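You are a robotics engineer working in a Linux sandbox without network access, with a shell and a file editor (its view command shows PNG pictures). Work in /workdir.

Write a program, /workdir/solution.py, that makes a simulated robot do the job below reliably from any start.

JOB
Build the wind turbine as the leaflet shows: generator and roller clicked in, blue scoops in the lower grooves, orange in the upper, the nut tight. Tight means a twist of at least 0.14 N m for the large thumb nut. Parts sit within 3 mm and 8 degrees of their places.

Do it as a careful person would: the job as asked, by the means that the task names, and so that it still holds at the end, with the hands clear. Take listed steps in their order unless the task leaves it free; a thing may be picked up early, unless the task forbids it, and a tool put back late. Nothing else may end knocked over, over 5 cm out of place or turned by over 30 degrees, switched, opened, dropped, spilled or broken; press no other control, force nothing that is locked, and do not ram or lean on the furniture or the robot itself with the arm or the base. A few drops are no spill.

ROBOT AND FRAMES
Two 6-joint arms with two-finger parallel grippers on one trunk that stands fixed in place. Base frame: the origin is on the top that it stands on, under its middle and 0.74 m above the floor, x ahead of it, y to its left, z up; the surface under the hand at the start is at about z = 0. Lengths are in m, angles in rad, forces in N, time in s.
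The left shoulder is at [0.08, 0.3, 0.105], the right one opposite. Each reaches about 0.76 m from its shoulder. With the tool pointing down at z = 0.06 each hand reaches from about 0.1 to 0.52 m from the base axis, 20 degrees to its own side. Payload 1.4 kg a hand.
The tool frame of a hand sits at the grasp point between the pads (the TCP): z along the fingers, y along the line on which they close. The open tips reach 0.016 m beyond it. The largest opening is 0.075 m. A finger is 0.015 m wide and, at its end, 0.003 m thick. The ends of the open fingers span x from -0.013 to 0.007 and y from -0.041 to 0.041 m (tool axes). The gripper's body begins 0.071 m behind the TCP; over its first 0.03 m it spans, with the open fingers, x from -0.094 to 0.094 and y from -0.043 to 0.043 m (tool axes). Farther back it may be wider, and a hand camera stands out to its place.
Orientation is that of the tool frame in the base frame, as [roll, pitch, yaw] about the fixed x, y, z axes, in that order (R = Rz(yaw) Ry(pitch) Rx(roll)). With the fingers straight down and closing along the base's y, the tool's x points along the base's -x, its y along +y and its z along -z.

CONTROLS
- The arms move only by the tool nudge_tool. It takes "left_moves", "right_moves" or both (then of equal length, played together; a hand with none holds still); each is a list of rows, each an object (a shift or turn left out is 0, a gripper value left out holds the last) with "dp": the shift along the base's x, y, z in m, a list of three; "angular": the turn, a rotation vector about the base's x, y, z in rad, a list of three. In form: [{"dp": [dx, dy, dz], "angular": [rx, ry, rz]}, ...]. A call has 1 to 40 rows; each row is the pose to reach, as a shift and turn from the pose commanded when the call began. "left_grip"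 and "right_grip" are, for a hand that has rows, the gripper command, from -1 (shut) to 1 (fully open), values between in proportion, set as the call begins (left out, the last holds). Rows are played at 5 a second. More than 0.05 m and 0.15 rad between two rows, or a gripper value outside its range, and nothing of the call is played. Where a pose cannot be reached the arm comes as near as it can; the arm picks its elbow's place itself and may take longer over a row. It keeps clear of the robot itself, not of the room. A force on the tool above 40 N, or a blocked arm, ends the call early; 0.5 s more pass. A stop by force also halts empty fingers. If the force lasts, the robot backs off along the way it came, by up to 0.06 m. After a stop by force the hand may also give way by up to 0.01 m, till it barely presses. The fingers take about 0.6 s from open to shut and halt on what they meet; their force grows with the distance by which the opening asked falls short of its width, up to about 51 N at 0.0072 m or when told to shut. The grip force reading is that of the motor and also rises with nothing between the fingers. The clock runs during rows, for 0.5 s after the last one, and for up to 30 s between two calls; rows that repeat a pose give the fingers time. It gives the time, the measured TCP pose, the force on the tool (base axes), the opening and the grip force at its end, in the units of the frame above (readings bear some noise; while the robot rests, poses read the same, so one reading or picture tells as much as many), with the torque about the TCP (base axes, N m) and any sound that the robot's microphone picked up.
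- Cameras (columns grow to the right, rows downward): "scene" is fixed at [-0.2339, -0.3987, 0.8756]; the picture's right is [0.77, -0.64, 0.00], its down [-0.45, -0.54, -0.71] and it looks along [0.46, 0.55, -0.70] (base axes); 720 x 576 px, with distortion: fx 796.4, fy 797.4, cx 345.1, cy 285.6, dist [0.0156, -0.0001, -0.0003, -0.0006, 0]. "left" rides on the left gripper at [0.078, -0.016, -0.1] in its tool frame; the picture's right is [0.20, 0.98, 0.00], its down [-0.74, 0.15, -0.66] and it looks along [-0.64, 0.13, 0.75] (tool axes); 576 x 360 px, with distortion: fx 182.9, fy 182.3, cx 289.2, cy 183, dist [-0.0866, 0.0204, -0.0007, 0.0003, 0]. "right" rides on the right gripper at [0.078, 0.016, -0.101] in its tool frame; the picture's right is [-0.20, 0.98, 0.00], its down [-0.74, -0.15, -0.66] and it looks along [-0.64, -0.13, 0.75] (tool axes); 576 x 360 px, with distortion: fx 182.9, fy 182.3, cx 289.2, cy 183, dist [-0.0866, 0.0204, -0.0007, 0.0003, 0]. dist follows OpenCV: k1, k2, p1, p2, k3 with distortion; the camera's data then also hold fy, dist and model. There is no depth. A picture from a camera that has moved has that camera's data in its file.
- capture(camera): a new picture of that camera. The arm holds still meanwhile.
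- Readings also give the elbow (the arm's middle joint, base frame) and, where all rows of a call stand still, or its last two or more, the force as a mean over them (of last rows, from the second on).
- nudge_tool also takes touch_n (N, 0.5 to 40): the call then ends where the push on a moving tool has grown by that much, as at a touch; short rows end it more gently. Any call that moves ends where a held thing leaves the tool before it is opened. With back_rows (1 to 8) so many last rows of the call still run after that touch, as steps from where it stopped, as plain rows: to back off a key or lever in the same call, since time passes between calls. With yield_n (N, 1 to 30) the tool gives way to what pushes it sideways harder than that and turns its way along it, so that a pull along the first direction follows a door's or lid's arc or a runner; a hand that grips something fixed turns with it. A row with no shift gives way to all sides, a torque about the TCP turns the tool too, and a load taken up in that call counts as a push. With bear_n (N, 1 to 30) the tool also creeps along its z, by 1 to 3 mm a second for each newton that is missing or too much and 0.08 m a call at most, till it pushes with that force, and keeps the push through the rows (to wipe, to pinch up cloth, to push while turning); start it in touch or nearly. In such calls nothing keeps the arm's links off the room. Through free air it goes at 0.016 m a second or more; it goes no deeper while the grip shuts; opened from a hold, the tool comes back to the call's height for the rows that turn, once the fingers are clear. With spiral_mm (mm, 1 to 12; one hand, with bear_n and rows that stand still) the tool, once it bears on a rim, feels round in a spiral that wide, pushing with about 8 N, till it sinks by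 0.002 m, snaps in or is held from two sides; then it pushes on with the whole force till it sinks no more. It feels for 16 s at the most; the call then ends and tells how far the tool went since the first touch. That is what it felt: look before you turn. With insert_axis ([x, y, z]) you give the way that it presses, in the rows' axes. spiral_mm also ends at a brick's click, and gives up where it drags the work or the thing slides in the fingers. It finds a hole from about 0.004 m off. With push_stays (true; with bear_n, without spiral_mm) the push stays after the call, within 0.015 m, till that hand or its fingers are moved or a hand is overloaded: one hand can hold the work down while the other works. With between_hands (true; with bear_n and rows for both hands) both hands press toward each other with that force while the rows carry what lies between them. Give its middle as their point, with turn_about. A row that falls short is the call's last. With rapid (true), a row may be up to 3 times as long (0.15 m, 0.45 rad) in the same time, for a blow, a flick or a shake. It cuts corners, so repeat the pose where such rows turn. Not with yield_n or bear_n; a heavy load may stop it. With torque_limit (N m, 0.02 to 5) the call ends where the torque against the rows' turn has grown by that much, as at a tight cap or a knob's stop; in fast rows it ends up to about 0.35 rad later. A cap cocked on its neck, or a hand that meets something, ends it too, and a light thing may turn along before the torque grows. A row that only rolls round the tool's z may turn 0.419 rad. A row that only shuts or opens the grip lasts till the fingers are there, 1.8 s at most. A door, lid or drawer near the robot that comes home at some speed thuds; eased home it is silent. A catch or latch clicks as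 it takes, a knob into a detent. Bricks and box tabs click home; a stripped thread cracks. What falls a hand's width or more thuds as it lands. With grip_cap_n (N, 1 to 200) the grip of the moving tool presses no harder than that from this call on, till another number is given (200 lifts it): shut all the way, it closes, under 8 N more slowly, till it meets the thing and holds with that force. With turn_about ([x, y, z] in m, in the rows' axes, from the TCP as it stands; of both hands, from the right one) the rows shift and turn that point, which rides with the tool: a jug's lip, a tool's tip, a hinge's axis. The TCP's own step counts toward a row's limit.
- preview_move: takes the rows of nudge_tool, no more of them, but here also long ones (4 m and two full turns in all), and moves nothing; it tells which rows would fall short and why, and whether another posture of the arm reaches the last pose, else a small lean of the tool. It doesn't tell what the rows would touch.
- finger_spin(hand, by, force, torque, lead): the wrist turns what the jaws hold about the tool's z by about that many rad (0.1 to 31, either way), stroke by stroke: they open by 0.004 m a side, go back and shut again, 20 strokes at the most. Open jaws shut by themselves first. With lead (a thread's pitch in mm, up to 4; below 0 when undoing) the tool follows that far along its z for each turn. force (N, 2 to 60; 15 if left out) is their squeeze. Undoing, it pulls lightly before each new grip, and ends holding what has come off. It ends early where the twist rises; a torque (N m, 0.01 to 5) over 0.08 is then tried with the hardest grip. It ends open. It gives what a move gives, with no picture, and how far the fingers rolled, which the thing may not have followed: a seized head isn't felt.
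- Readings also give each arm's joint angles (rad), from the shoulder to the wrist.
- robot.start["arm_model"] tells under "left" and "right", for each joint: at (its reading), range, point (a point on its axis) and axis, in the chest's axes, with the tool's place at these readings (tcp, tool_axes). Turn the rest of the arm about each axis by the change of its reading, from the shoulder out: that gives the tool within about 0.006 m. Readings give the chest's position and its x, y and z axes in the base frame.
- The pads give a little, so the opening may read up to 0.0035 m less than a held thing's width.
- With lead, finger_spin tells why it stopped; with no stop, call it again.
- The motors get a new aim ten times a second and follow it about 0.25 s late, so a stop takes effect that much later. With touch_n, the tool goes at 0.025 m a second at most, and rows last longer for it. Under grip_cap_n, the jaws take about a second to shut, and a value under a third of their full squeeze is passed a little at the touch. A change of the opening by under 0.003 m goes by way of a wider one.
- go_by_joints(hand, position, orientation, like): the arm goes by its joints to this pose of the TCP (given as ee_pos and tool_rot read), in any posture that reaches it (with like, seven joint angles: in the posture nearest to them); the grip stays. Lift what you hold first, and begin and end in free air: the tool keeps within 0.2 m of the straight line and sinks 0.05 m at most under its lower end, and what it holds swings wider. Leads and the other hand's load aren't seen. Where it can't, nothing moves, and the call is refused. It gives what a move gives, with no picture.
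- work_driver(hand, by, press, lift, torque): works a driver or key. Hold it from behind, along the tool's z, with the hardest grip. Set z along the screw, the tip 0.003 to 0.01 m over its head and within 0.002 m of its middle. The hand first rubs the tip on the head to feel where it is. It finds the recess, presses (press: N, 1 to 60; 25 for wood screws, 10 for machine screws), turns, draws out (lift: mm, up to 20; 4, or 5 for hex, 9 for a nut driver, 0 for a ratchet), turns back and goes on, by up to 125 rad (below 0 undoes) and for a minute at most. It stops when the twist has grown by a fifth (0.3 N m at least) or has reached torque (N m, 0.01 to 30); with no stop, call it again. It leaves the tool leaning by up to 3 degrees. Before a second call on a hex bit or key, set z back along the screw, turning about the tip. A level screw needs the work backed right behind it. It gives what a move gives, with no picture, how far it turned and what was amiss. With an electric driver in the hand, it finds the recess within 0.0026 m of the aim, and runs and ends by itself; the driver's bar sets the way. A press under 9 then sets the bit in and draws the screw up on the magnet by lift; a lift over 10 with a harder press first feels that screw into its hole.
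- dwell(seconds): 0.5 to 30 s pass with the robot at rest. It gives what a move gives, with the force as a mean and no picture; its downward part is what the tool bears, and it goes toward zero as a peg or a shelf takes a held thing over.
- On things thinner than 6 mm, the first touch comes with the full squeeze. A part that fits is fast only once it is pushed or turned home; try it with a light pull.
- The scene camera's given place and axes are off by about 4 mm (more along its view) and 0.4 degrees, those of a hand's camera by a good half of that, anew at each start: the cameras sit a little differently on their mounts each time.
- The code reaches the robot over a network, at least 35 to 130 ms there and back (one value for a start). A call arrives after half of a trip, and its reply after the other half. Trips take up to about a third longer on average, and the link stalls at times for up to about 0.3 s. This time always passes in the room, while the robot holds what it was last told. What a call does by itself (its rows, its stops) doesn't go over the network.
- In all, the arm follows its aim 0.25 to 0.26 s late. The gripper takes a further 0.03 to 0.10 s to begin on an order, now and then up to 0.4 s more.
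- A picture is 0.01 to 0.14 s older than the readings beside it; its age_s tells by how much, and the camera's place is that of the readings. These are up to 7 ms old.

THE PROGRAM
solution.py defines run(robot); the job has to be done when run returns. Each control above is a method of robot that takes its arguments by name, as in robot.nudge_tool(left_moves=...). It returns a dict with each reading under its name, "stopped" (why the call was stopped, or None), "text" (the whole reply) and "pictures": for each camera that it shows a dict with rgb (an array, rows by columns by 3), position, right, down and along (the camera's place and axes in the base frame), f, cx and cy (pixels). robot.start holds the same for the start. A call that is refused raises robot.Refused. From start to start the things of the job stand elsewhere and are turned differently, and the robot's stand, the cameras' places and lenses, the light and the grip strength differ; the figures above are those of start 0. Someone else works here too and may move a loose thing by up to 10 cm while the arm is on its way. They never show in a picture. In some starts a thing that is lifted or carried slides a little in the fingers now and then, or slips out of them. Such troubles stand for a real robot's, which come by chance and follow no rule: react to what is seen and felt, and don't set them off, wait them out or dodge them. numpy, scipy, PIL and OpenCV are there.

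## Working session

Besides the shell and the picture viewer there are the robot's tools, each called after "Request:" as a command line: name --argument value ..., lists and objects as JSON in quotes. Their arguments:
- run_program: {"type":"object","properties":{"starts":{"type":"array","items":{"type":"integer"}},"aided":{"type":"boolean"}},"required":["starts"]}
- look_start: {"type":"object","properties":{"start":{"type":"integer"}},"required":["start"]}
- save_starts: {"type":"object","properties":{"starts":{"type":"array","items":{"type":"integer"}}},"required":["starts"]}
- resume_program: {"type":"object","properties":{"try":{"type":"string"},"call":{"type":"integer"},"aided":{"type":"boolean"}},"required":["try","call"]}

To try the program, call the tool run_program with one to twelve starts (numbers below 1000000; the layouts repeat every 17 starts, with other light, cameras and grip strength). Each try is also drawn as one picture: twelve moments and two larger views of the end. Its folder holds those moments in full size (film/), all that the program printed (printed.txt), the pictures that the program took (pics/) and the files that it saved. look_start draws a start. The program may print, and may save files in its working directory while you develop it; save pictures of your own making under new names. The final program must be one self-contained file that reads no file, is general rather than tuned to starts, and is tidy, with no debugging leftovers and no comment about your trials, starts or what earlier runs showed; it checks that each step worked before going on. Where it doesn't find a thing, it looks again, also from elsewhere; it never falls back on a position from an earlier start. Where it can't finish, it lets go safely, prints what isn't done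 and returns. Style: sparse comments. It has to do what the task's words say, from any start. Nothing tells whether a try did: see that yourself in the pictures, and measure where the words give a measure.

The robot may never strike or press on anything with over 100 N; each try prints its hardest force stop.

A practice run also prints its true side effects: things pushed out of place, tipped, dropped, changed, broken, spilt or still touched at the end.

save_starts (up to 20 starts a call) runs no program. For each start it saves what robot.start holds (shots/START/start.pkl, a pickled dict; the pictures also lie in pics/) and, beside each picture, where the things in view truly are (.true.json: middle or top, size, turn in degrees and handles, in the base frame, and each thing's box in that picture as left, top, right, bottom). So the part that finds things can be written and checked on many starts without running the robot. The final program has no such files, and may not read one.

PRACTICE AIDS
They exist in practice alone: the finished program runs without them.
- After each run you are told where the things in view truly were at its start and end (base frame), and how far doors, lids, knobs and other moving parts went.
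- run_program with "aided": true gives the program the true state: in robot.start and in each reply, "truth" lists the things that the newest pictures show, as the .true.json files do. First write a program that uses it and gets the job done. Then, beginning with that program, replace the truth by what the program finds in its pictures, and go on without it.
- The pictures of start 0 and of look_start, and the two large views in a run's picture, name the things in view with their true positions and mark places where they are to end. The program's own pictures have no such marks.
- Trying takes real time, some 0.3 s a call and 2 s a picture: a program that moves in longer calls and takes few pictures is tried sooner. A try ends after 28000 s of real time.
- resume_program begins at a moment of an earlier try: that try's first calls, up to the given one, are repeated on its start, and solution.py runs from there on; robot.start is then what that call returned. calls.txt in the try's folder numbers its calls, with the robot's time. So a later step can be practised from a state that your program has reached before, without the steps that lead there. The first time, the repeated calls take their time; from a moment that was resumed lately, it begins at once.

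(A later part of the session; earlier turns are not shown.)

View /workdir/tmp/a.png

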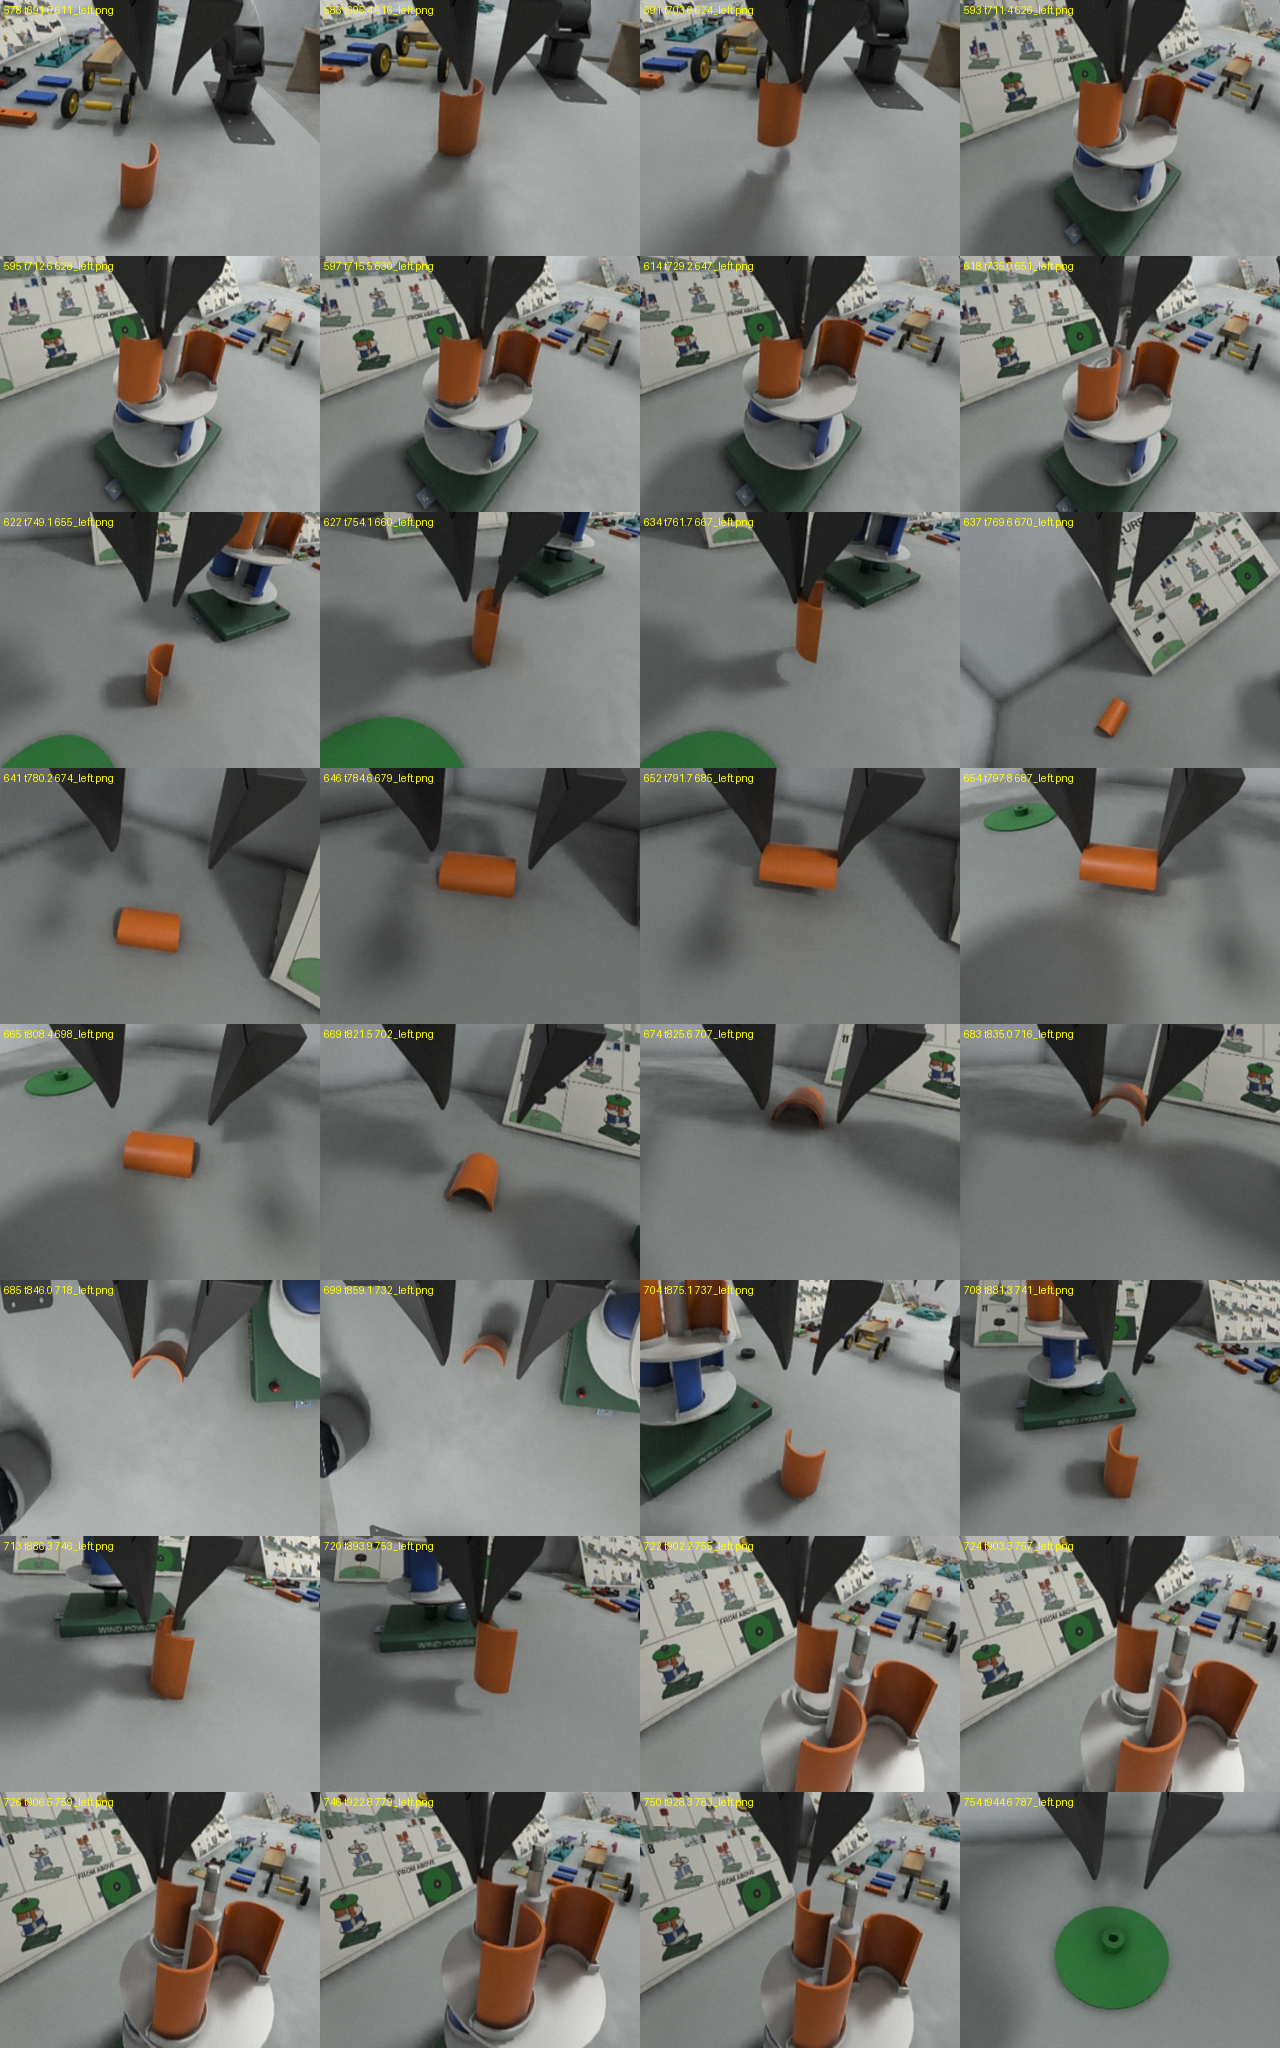

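```bash
cd /workdir && cmp solution.py tmp/built_073.py && echo same && ls && ls -d */073* 2>/dev/null | head -20; ls -d runs/* tries/* 2>/dev/null | tail -15
```

```text
same
build.py
dev
dev_029
dev_035
dev_036
dev_037
dev_041
dev_042
dev_043
dev_044
dev_046
dev_050
dev_052
dev_063
dev_064
dev_069
dev_072
dev_073
dev_old
pics
runs
shots
solution.py
start0
stub.py
stub_drop.py
stub_miss.py
stub_multi.py
tmp
runs/073_start232
runs/073_start233
runs/073_start234
runs/073_start235
runs/073_start236
runs/073_start237
runs/073_start238
runs/073_start239
runs/073_start240
runs/073_start241
runs/073_start242
runs/073_start243
runs/072_start229
runs/072_start230
runs/072_start231
runs/073_start232
runs/073_start233
runs/073_start234
runs/073_start235
runs/073_start236
runs/073_start237
runs/073_start238
runs/073_start239
runs/073_start240
runs/073_start241
runs/073_start242
runs/073_start243
```

```bash
cd /workdir && cat dev/i_job.py
```

```text
from h_plan import *


# ---------------------------------------------------------- handling parts

def grip_motions(part):
    """How a held part can move, one a column: along the pads, across them, up; sway, pitch, and spin about its axis."""
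    up = part.state.R[:, 2] if abs(part.state.R[1, 2]) < 0.7 else -UP
    axes = np.array([np.cross((0, 1, 0), up), (0, 1, 0), up])
    pivots = np.outer((1, 1, 0), PINCH - part.state.p)
    return np.hstack([np.vstack([axes.T, 0 * axes]) * MM, twists_about(pivots, axes) * DEG])


def grip_doubt(part, *deviations):
    """Covariance of a held part from the standard deviations of those motions in mm and degrees."""
    A = grip_motions(part) * deviations
    return A @ A.T


def notice_shift(cell, views, things, guesses, wide, tolerated=NARROW, sought=WIDE):
    """Moves the first of the things, which carries the others, if their edges show much better somewhere else."""
    part, before, belief = things[0], things[0].state, cell.belief

    def refit(state, cov, reaches):
        part.state = state
        outlines = Belief().assume(part, cov).fit(cell.sightings(views, things), reaches)
        found, count = matched(outlines)
        return sum(o.evidence for o in outlines) * found / max(count, 10), found / max(count, 10), part.state

    slot = belief.slots[part]
    old_score, old_share, _ = refit(before, belief.cov[slot, slot] + wide / 100, tolerated)
    score, share, state = max((refit(guess, wide, sought) for guess in guesses), key=lambda result: result[0])
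    part.state = before
    shifted = share > max(old_share + 0.12, 0.6) and score > 1.3 * old_score + 1
    if shifted:
        debug('slid', part.kind, round(old_share, 2), round(share, 2), (state.minus(before) / np.repeat([MM, DEG], 3)).round(1))
        part.state = state
        belief.loosen(part, wide)
    return shifted


def observe(arm, reaches=NARROW, scene=False):
    """Looks with the hand's camera, and with the scene's if asked; gives the things that are not where expected."""
    views, part = [arm.cell.view(arm)] + ([arm.cell.view()] if scene else []), arm.held
    if part and part.kind != 'bearing':
        slides = [part.state.shifted(-drop * MM * arm.tool.world.R[2]) for drop in (0, 3, 6)]
        sway = 2.5 if part.kind in SCOOPS else 1
        notice_shift(arm.cell, views[:1], [part], slides, grip_doubt(part, 0.8, 0.3, 4, sway, 2.5, 5))
    return arm.cell.look(*views, reaches=reaches)


def take_over(arm, part, grasp):
    """The pads centre the part and line it up with themselves; along them it stays where it stood."""
    cell, motions = arm.cell, grip_motions(Node(grasp.inv()))
    keep = motions @ np.diag([0.5 if part.kind in SCOOPS else 1, 0, 1, 0, 1, 1]) @ np.linalg.inv(motions)
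    cell.belief.attach(part, arm.tool, keep)
    part.state = seated(part.kind, grasp).inv().plus(keep @ part.state.minus(grasp.inv()))
    deviations = (1.2, 0.5, 1.3, 1.5, 1.3, 5) if part.kind in SCOOPS else (0.8, 0.4, 0.7, 1, 1, 3)
    cell.belief.loosen(part, grip_doubt(part, *deviations))
    cell.loose.remove(part)
    arm.held, arm.held_gap = part, arm.gap


def between_pads(arm, kind):
    return max(HOLDS[kind].width - 3.5, 1.3) < arm.gap / MM < HOLDS[kind].width + 4.5


def pick(arm, part, grasp):
    cell, planned, name = arm.cell, part.world, held_as(part, grasp)
    gap, hover = open_gap(name), (planned @ grasp).raised(hover_height(part.kind))
    if arm.gap > max(gap, 0.044):
        arm.grip(max(gap, 0.04))
    higher = [hover.raised(dz) for dz in np.arange(1, 6) * 0.01]
    arm.travel([hover, *itertools.takewhile(lambda pose: arm.can_take(pose, 8 * MM, gap), higher)][-1])
    arm.grip(gap)
    cell.belief.loosen(part, doubt(3, 0, 0, 15))
    observe(arm, WIDE, scene=True)
    moved = part.world.minus(planned)
    if part not in cell.loose or norm(moved[:3]) > 8 * MM or norm(moved[3:]) > 12 * DEG:
        raise Setback(f'the {part.kind} is not where it was')
    if not arm.would_go((part.world @ grasp).shifted(-4 * MM * unit(part.world.p))):
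        arm.shun()
        raise Setback(f'the {part.kind} is too near the robot for this grasp')
    arm.slide((part.world @ grasp).raised(hover_height(part.kind)), 0.05)
    arm.slide((part.world @ grasp).raised(6 * MM), 0.025)
    # From this low, the bearing's seal is seen too flatly to tell whether it is still there.
    there = part not in cell.update([cell.view(arm)])[1] or part.kind == 'bearing'
    if there:
        arm.sink(PINCH, (part.world @ grasp)(PINCH) + 0.6 * MM * UP)
        arm.play([arm.aim] * 6, 0, grip_cap_n=HOLDS[name].squeeze)
        debug('closed', (arm.tool.world.inv() @ part.world).minus(grasp.inv())[:3] / MM, 'gap', round(arm.gap / MM, 1))
    if not between_pads(arm, name):
        arm.grip(gap)
        arm.slide(hover, 0.04)
        observe(arm, WIDE, scene=True)
        arm.shun()
        raise Setback(f'the fingers missed the {part.kind}' if there else f'the {part.kind} is not where it was')
    take_over(arm, part, grasp)
    arm.opening = gap
    arm.lift(0.02, 0.04)
    observe(arm, WIDE)


def set_down(arm, poses=None):
    cell, part = arm.cell, arm.held
    if not poses:
        poses = standing(part.kind, free_spots(cell, part.kind, part))
        poses += [arm.stopover.raised(4 * MM)] if arm.stopover else []
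    costs, turn = table_efforts(arm, part, poses, [part.state.inv()])
    if np.isinf(costs.min(initial=np.inf)):
        raise Setback(f'there is no room to put down the {part.kind}')
    pose = poses[costs.argmin()] @ turns(part.kind)[turn[costs.argmin(), 0]]
    arm.travel(pose.raised(0.02) @ part.state.inv())
    observe(arm, scene=True)
    arm.slide(pose.raised(6 * MM) @ part.state.inv(), 0.02)
    arm.sink(part.state.p, pose.p - 4 * MM * UP, 4 * MM, press=2)
    part.state, part.parent, arm.held = part.world if lies(part) else on_table(part.world), None, None
    cell.loose.append(part)
    cell.belief.assume(part, leeway(part, 3, 10))
    arm.grip(arm.opening)
    arm.lift(hover_height(part.kind) + 0.01)
    if lies(part):
        cell.lose(part)
    observe(arm)


def fetch(cell, kind, holds, later_costs):
    """Gets a part of this kind into the building hand, held so that it can be fitted."""
    helper = cell.arms[1]
    for _ in range(4):
        cell.search(kind)
        plan = plan_fetch(cell, kind, holds, later_costs)
        if np.isinf(plan.cost):
            plan = plan_clearing(cell, plan.part)
        if np.isinf(plan.cost):
            cell.lose(plan.part)
            raise Setback(f'there is no way to grasp the {kind}')
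        debug('plan', plan.part.kind, round(plan.cost, 1), plan.arm.hand, (plan.part.world.p[:2] / MM).round(), 'tilt', round(np.arccos(-plan.grasp.R[2, 2]) / DEG), 'arc', round(heading(plan.grasp((0.004, 0, 0.016))) / DEG), 'spot', plan.spot and (plan.spot.p / MM).round())
        cell.make_way_for(plan.arm)
        if plan.arm is helper and helper.surveys < 2:
            cell.survey(helper, lambda: helper.surveys >= 2)
            continue
        plan.arm.stopover = plan.spot
        try:
            pick(plan.arm, plan.part, plan.grasp)
        except cell.robot.Refused:
            plan.arm.shun()
            raise
        if plan.spot is None:
            return
        set_down(plan.arm, [plan.spot])
    raise Setback(f'the {kind} could not be brought within reach')


# ---------------------------------------------------------------- building

SOCKET, SHAFT_TOP, THREAD_TOP, PITCH = (0.035, 0, 0), 0.198, 0.192, 0.00125
IDLE_TWIST, TIGHT_TWIST, PLATE_PLAY = 0.1, 0.33, 3.5 * DEG
# The leaflet's steps: kind, and height of the part's foot (mm).
LEAFLET = (('generator', 16), ('roller', 42), ('bearing', 37), ('wheel', 45), ('plate', 58), *[('blue', 61)] * 3,
           ('plate', 114), *[('orange', 117)] * 3, ('disc', 170), ('nut', 184))
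# Where a part is tried next if it comes down on the rim: along the pads and across them (mm).
SEARCH = ((0, 0), (-1.2, 0), (1.2, 0), (-0.5, -1.1), (0.5, 1.1), (-1, 1.1), (1, -1.1), (0, 0), (-2.3, -0.5), (2.3, 0.5),
          (-2.3, 0.8), (2.3, -0.8))
CLICKERS, SLIDERS = ('generator', 'roller'), ('bearing', 'wheel')


def due_yaw(plates_below):
    """The first plate lines up with the base; the second is turned against it by half the way between two grooves."""
    return (wrap(plates_below[-1].state.yaw, THIRDS[1]) + THIRDS[1]) / 2 if plates_below else 0.0


class Step:
    """Fits one part."""

    def __init__(self, cell, kind, height):
        self.cell, self.arm, self.kind = cell, cell.arms[0], kind
        self.seat = self.part = self.grasp = None
        self.tried = self.threaded = self.tight = False
        self.plates = [part for part in cell.fitted if part.kind == 'plate']
        if kind in SCOOPS:
            seats, self.depth = [Node(turn @ GROOVE, self.plates[-1]) for turn in turns('plate')], GROOVE_DEPTH
            self.seats = [s for s in seats if all(norm(s.world.p - part.world.p) > 0.01 for part in cell.fitted)]
            return
        parent, pose = cell.base, upright(height * MM * UP, due_yaw(self.plates))
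        self.depth = SHAFT_TOP - height * MM
        if kind == 'generator':
            pose, self.depth = pose.shifted(SOCKET), 5 * MM
        elif kind == 'roller':
            parent, pose, self.depth = cell.fitted[0], pose.raised(-LEAFLET[0][1] * MM), 9 * MM
        self.seats = [Node(pose @ turn, parent) for turn in turns(kind)]

    def efforts(self, holds, slack=0.5):
        """The effort of fitting with each grasp (rows) at each seat (columns)."""
        rises = (self.depth - 0.07 if self.kind in SLIDERS else 0, self.depth + 0.012)
        poses = [seat.world @ grasp for grasp in holds for seat in self.seats]
        obstacles = [thing for thing in self.cell.obstacles() if thing is not self.part]
        costs = effort(self.arm, poses, rises, obstacles, release_gap(self.kind), slack).reshape(len(holds), -1)
        return costs + [[self.hides_ends(seat, grasp) for seat in self.seats] for grasp in holds]

    def hides_ends(self, seat, grasp):
        """Whether the hand's camera would see neither end of a scoop at this seat."""
        eye = (seat.world @ grasp)(self.arm.camera.state.p)
        sight = seat.world(np.array([(0, 18, 35), (0, -18, 35)]) * MM) - eye
        return self.kind in SCOOPS and np.all(cast(self.plates, eye, unit(sight))[0] < norm(sight))

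    def over(self, height):
        """The tool's pose that holds the part this high over its seat."""
        return self.seat.world.raised(height) @ (self.arm.held.state.inv() if self.arm.held else self.grasp)

    def offset(self):
        return self.part.world.p - self.seat.world.p

    def allow_spin(self):
        """The plates spin freely on the shaft, so any touch may turn them."""
        for plate in self.plates:
            self.cell.belief.loosen(plate, doubt(0.1, 0, 0, 3 if plate is self.seat.parent else 2))

    def allow_knock(self):
        self.cell.belief.loosen(self.part, grip_doubt(self.part, 0.1, 0.15, 0.2, 0.4, 0.4, 1))
        self.allow_spin()

    def has_spun(self, plate, views):
        guesses = [plate.state @ upright((0, 0, 0), yaw) for yaw in np.arange(-60, 60, 10) * DEG]
        tier = [plate] + [part for part in self.cell.fitted if part.parent is plate]
        return notice_shift(self.cell, views, tier, guesses, doubt(0.01, yaw=8), tolerated=(2,), sought=NARROW)

    def approach(self):
        """Carries the part to the easiest of its seats; a scoop stops a little outside the rotor."""
        arm = self.arm
        (costs,) = self.efforts([arm.held.state.inv()])
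        if np.isinf(costs.min()):
            raise Setback(f'the {self.kind} sits badly in the fingers')
        self.seat = self.seats[sweep(costs)[0] if self.kind == 'nut' else costs.argmin()]
        pose = self.over(self.depth + 0.012)
        aside = pose.shifted(0.012 * unit((self.seat.world.p - self.cell.base.world.p) * (1, 1, 0)))
        arm.travel(aside if self.kind in SCOOPS and arm.can_take(aside, 2 * MM) else pose)
        self.allow_spin()
        observe(arm, (8, 4, 2), scene=True)

    def beside_groove(self):
        """Whether a scoop that has gone down is seen to stand on the plate instead of in its groove."""
        if self.kind not in SCOOPS:
            return False
        self.allow_knock()
        observe(self.arm)
        note(self, 'seen')
        return norm(self.offset()[:2]) > 3.5 * MM

    def enter(self):
        """Brings the part past the rim of its seat, feeling round if it comes down on it."""
        arm = self.arm
        dip = SHAFT_TOP - THREAD_TOP if self.kind == 'nut' else min(self.depth, 8 * MM)
        for along, across in SEARCH:
            shift = rot_z(arm.tool.world.yaw) @ (along, across, 0) * MM
            arm.slide(self.over(self.depth + 7 * MM).shifted(shift), 0.02)
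            if self.part in observe(arm) and self.kind in SCOOPS:
                break
            if self.offset()[2] < self.depth + 4.5 * MM or arm.held.world.lean > 1.5 * DEG:
                arm.slide(self.over(self.depth + 7 * MM).shifted(shift), 0.02)
            note(self, 'lined')
            arm.sink(arm.held.state.p, self.seat.world.p + shift + (self.depth - dip - 2 * MM) * UP, dip + 2 * MM)
            note(self, 'entered')
            if self.offset()[2] < self.depth - 0.6 * dip and not self.beside_groove() or self.clicked():
                return
            arm.lift(max(self.depth + 0.011 - self.offset()[2], 4 * MM), 0.02)
            self.allow_knock()
            observe(arm, scene=True)
        raise Setback(f'the {self.kind} did not go in')

    def lower(self):
        """Down the shaft as far as the hand can go."""
        arm = self.arm
        if self.kind in SLIDERS:
            heights = np.linspace(self.depth - 8 * MM, 0, 60)
            free = arm.clearance([arm.tool.angles_for(self.over(h)) for h in heights], [self.cell.base], 0.06)
            arm.slide(self.over(heights[np.argmax(np.r_[free[1:], 0] < 8 * MM)]), 0.04)
        else:
            arm.slide(self.over(min(6 * MM, self.offset()[2])), 0.04)
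            arm.sink(arm.held.state.p, self.seat.world.p, self.depth, press=14)
        note(self, 'lowered')

    def misturn(self):
        return wrap(due_yaw(self.plates[:-1]) - self.plates[-1].state.yaw, THIRDS[1])

    def true_up(self):
        """Turns the plate back to its place by the scoop that stands in it."""
        plate, off = self.plates[-1], self.misturn()
        steps = int(abs(off) / PLATE_PLAY)
        for _ in range(steps):
            before, plate.state = plate.state, plate.state @ upright((0, 0, 0), off / steps)
            if not self.arm.can_take(self.over(MM), 1.5 * MM, release_gap(self.kind)):
                plate.state = before
                break
            self.arm.slide(self.over(MM), 0.01)
            note(self, 'trued')

    def bring_in(self):
        self.approach()
        if self.kind in SCOOPS and self.has_spun(self.plates[-1], [self.cell.view(self.arm)]):
            self.approach()
        self.enter()
        with contextlib.suppress(Setback):
            if self.kind == 'nut':
                self.arm.play(self.stroke(self.part.state.inv()))
            elif self.kind in SCOOPS:
                self.true_up()
            elif self.kind not in CLICKERS:
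                self.threaded = True
                self.lower()

    def place(self):
        """Fetches the part and leaves it in its seat. One that won't go in is put down, to be taken anew."""
        cell, arm = self.cell, self.arm
        if not arm.held:
            costs, holds = zip(*grasps(self.kind))
            fitting = self.efforts([seated(self.kind, grasp) for grasp in holds], 1.5).min(1)
            fetch(cell, self.kind, holds, costs + fitting)
        self.part, self.threaded = arm.held, False
        try:
            self.bring_in()
        except Slipped:
            # A part that slips out right over its seat mostly drops into it; the next look tells.
            if norm(self.offset()[:2]) > 0.012:
                raise
        except Setback:
            arm.shun()
            set_down(arm)
            raise
        dropped, rest = not arm.held, THREAD_TOP - self.seat.state.p[2] if self.kind == 'nut' else 0
        self.part.state, self.part.parent, arm.held = self.seat.state.raised(rest), self.seat.parent, None
        cell.fitted.append(self.part)
        self.let_go()
        if dropped and self.kind in CLICKERS and not self.clicked():
            self.disown()

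    def let_go(self):
        """Opens the fingers; round a scoop they ease first, or it springs back and kicks the plate round."""
        if self.kind in SCOOPS:
            self.arm.grip(0, 2)
        self.arm.grip(release_gap(self.kind))
        self.cell.belief.assume(self.part, self.play_in_seat())
        self.allow_spin()

    def play_in_seat(self):
        return doubt(0.4, 1.5, 2, 5) if self.kind in SCOOPS else doubt(0.2, 1.5, 0.3, 5)

    def clicked(self):
        return self.kind in CLICKERS and self.cell.clicks > CLICKERS.index(self.kind)

    def regrip(self, squeeze):
        """Shuts the fingers on the placed part, if it is there."""
        self.arm.grip(0, squeeze)
        if not between_pads(self.arm, self.kind):
            self.arm.grip(open_gap(self.kind))
            self.arm.lift(0.03)
            self.disown()

    def disown(self):
        """Counts the part as loose again, so that it is sought and taken anew."""
        cell, part = self.cell, self.part
        part.state, part.parent = part.world, None
        cell.fitted.remove(part)
        cell.loose.append(part)
        cell.belief.assume(part, doubt(2, 3, 2, 8))
        observe(self.arm, WIDE, scene=True)
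        raise Setback(f'the {self.kind} is not in its seat')

    def click_in(self):
        """Presses the part till it clicks, taking it a little higher each time."""
        arm = self.arm
        for _ in range(3):
            if self.clicked():
                return
            arm.lift(2 * MM, 0.01)
            self.regrip(HOLDS[self.kind].squeeze)
            start = arm.aim
            for push in np.arange(2, 15, 2) * MM:
                if not self.clicked() and arm.force[2] < 26:
                    arm.play(arm.ramp(start.raised(-push), 0.01) + [start.raised(-push)])
            note(self, 'pressed')
            arm.play([arm.aim] + arm.ramp(start, 0.02) + [start], release_gap(self.kind))

    def stroke(self, grasp):
        """Aims that turn the nut clockwise as far as the arm can follow."""
        seats = [self.seats[i] for i in sweep(self.efforts([grasp])[0])]
        yaws = np.unwrap([seat.world.yaw for seat in seats])
        axis = np.r_[self.seat.world.p[:2], self.part.world.p[2] - MM]
        return [self.arm.aim_for(upright(axis, yaw) @ grasp) for yaw in np.arange(yaws[0], yaws[-1] - 0.05, -0.13)]

    def screw_on(self):
        """Runs the nut down stroke by stroke and tightens it. Free strokes show the joints' own friction."""
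        arm, nut, idle, firm = self.arm, self.part, [IDLE_TWIST], False
        for count in range(70):
            aims = self.stroke(grasp_pose(2 * MM * UP, 0, 35 * DEG))
            arm.play([arm.aim] * 2 + arm.ramp(min(aims, key=lambda aim: norm(aim.minus(arm.aim))), 0.05), 0.042)
            if self.tight:
                return
            arm.play([aim for aim in aims[::-1] if aim.minus(arm.aim)[5] > 0] + aims[:1])
            if firm or count % 5 == 0:
                self.cell.belief.loosen(nut, doubt(0, 1, 0, 0))
                observe(arm)
                note(self, 'stroke')
            self.regrip(40 if firm else 25)
            if firm:
                self.tight = self.tighten(aims, np.median(idle))
            else:
                firm = bool(arm.play(aims, torque_limit=0.15)['stopped']) or arm.torque[2] > np.median(idle) + 0.12
                idle.append(arm.torque[2])
                nut.state = nut.state.raised(-PITCH * 0.13 * (len(aims) - 1) / (2 * np.pi))
        arm.grip(0.042)
        raise Setback('the nut did not get tight')

    def tighten(self, aims, idle):
        """Turns on in small steps till the twist, less the joints' own friction, is well over what is asked."""
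        for before, after in zip(aims, aims[1:]):
            for share in (1 / 3, 2 / 3, 1):
                if self.arm.play([before.plus(share * after.minus(before))])['stopped']:
                    return False
                debug('twist', self.arm.torque[2], idle)
                if self.arm.torque[2] > idle + TIGHT_TWIST:
                    return True
        return False

    def check(self):
        """Draws the hand back and makes sure that the part shows in its seat."""
        arm, part = self.arm, self.part
        for rise in (hover_height(self.kind), 0.02):
            arm.lift(rise)
            views = [self.cell.view(arm), self.cell.view()]
            for plate in self.plates if self.kind in SCOOPS else ():
                self.has_spun(plate, views)
            odd = self.cell.look(*views)
            off = part.state.minus(self.seat.state)
            debug('let go', part.kind, part in odd, off / np.repeat([MM, DEG], 3))
            shows = part not in odd and norm(off[:3]) < 2.5 * MM and norm(off[3:5]) < 7 * DEG
            if self.clicked() if self.kind in CLICKERS else shows:
                return
            self.cell.belief.assume(part, self.play_in_seat())
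        debug('CHECK FAILED')
        if self.threaded or self.tight:
            part.state = self.seat.state
            print(f'The {self.kind} is on the shaft, but could not be seen to sit at its height.')
        else:
            self.disown()

    def square_tier(self):
        """Takes a tier's last scoop again if its plate has been knocked askew."""
        arm, (costs, holds) = self.arm, zip(*grasps(self.kind))
        for _ in range(4):
            efforts = self.efforts(holds)[:, 0] + costs
            debug('askew', round(self.misturn() / DEG), efforts.min().round(1))
            if abs(self.misturn()) < 1.5 * PLATE_PLAY or np.isinf(efforts.min()):
                break
            self.grasp = holds[efforts.argmin()]
            arm.travel(self.over(0.02))
            observe(arm)
            arm.slide(self.over(0.015), 0.02)
            arm.sink(PINCH, self.over(MM)(PINCH))
            arm.grip(0, 10)
            if between_pads(arm, self.kind):
                self.true_up()
            self.let_go()
            self.check()
        if abs(self.misturn()) > 2 * PLATE_PLAY:
            print(f'The plate with the {self.kind} scoops is left turned by {abs(self.misturn()) / DEG:.0f} degrees.')

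    def run(self):
        troubled = self.tried or any(old.kind == self.kind for old in self.cell.lost)
        self.cell.maybe_fallen, self.tried = self.kind if troubled else None, True
        if self.part not in self.cell.fitted:
            self.place()
        if self.kind == 'nut':
            self.screw_on()
        elif self.kind in CLICKERS:
            self.click_in()
        self.check()
        if self.kind in SCOOPS and len(self.seats) == 1:
            self.square_tier()


def sweep(costs):
    """The numbers of the easy turns next to the easiest, in clockwise order."""
    easy, first, last = costs < costs.min() + 1.5, costs.argmin(), costs.argmin()
    while easy[(first + 1) % len(costs)] and first - last < 5:
        first += 1
    while easy[last - 1] and first - last < 10:
        last -= 1
    return np.arange(first, last - 1, -1) % len(costs)


def persist(cell, action, patience=12):
    for arm in cell.arms:
        arm.shunned.clear()
    while True:
        try:
            for arm in cell.arms:
                if arm.held and arm.stopover:
                    set_down(arm)
            return action()
        except (Setback, cell.robot.Refused) as trouble:
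            patience -= 4 if isinstance(trouble, Unseen) else 1
            if patience <= 0:
                raise
            print(f'Trying again: {trouble}.')


def withdraw(cell):
    """Empties the hands, on a free spot or else on whatever is below, and takes them away."""
    for arm in cell.arms:
        with contextlib.suppress(Setback, cell.robot.Refused):
            if arm.held:
                set_down(arm)
        try:
            if arm.held:
                arm.play(arm.ramp(arm.aim.raised(-arm.held.world.p[2]), 0.025), touch_n=8)
                arm.held = None
                arm.grip(arm.opening)
            cell.park(arm)
        except (Setback, cell.robot.Refused) as trouble:
            print(f'The {arm.hand} arm stays where it is: {trouble}.')


def run(robot):
    cell, done = Cell(robot), 0
    try:
        persist(cell, cell.explore)
        for step in LEAFLET:
            persist(cell, Step(cell, *step).run)
            done += 1
    except (Setback, robot.Refused) as trouble:
        print(f'Stopped: {trouble}. Not fitted:', ', '.join(step[0] for step in LEAFLET[done:]))
    withdraw(cell)
```

```bash
cd /workdir && for s in 237 239 240 241; do echo == $s; ls runs/073_start$s; cat runs/073_start$s/printed.txt; done; cat tmp/sheet2.py
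```

```text
== 237
calls.txt
film
film.png
pics
printed.txt
solution.py
Trying again: the fingers missed the bearing.
== 239
calls.txt
film
film.png
pics
printed.txt
solution.py
Trying again: the plate is not where it was.
Trying again: the orange slipped out of the fingers.
Trying again: there is no room to put down the orange.
Trying again: the orange is not where it was.
== 240
calls.txt
film
film.png
pics
printed.txt
solution.py
Trying again: the blue did not go in.
== 241
calls.txt
film
film.png
pics
printed.txt
solution.py
Trying again: the orange slipped out of the fingers.
Trying again: the orange is not where it was.
"""sheet2.py RUN T0 T1 [cam] [step]: raw pictures between two robot times"""
import sys,glob,os
from PIL import Image,ImageDraw
run='/workdir/runs/'+sys.argv[1];t0,t1=map(float,sys.argv[2:4]);cam=sys.argv[4] if len(sys.argv)>4 else 'left'
calls=[l.split() for l in open(run+'/calls.txt')];caps=[c for c in calls if c[3]=='capture']
pics=sorted((p for p in glob.glob(run+'/pics/*.png') if '/000_' not in p),key=lambda p:int(p.split('/')[-1].split('_')[0]))
L=[(c,p) for c,p in zip(caps[::-1],pics[::-1]) if t0<=float(c[1])<=t1 and cam in p][::-1][::int(sys.argv[5]) if len(sys.argv)>5 else 1]
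W,H=(320,256);C=4;o=Image.new('RGB',(W*C,H*((len(L)+C-1)//C)))
for k,(c,p) in enumerate(L):
    a=Image.open(p);a=a.crop(eval(os.environ.get('BOX','(138,100,438,340)'))) if cam=='scene' else a.rotate(180).crop(eval(os.environ.get('BOX','(138,120,438,360)')))
    o.paste(a.resize((W,H),Image.LANCZOS),(k%C*W,k//C*H));ImageDraw.Draw(o).text((k%C*W+4,k//C*H+4),f'{c[0]} t{c[1]} {p.split("/")[-1]}',fill='yellow')
o.save('/workdir/tmp/a.png');print(len(L),len(caps),len(pics))
```

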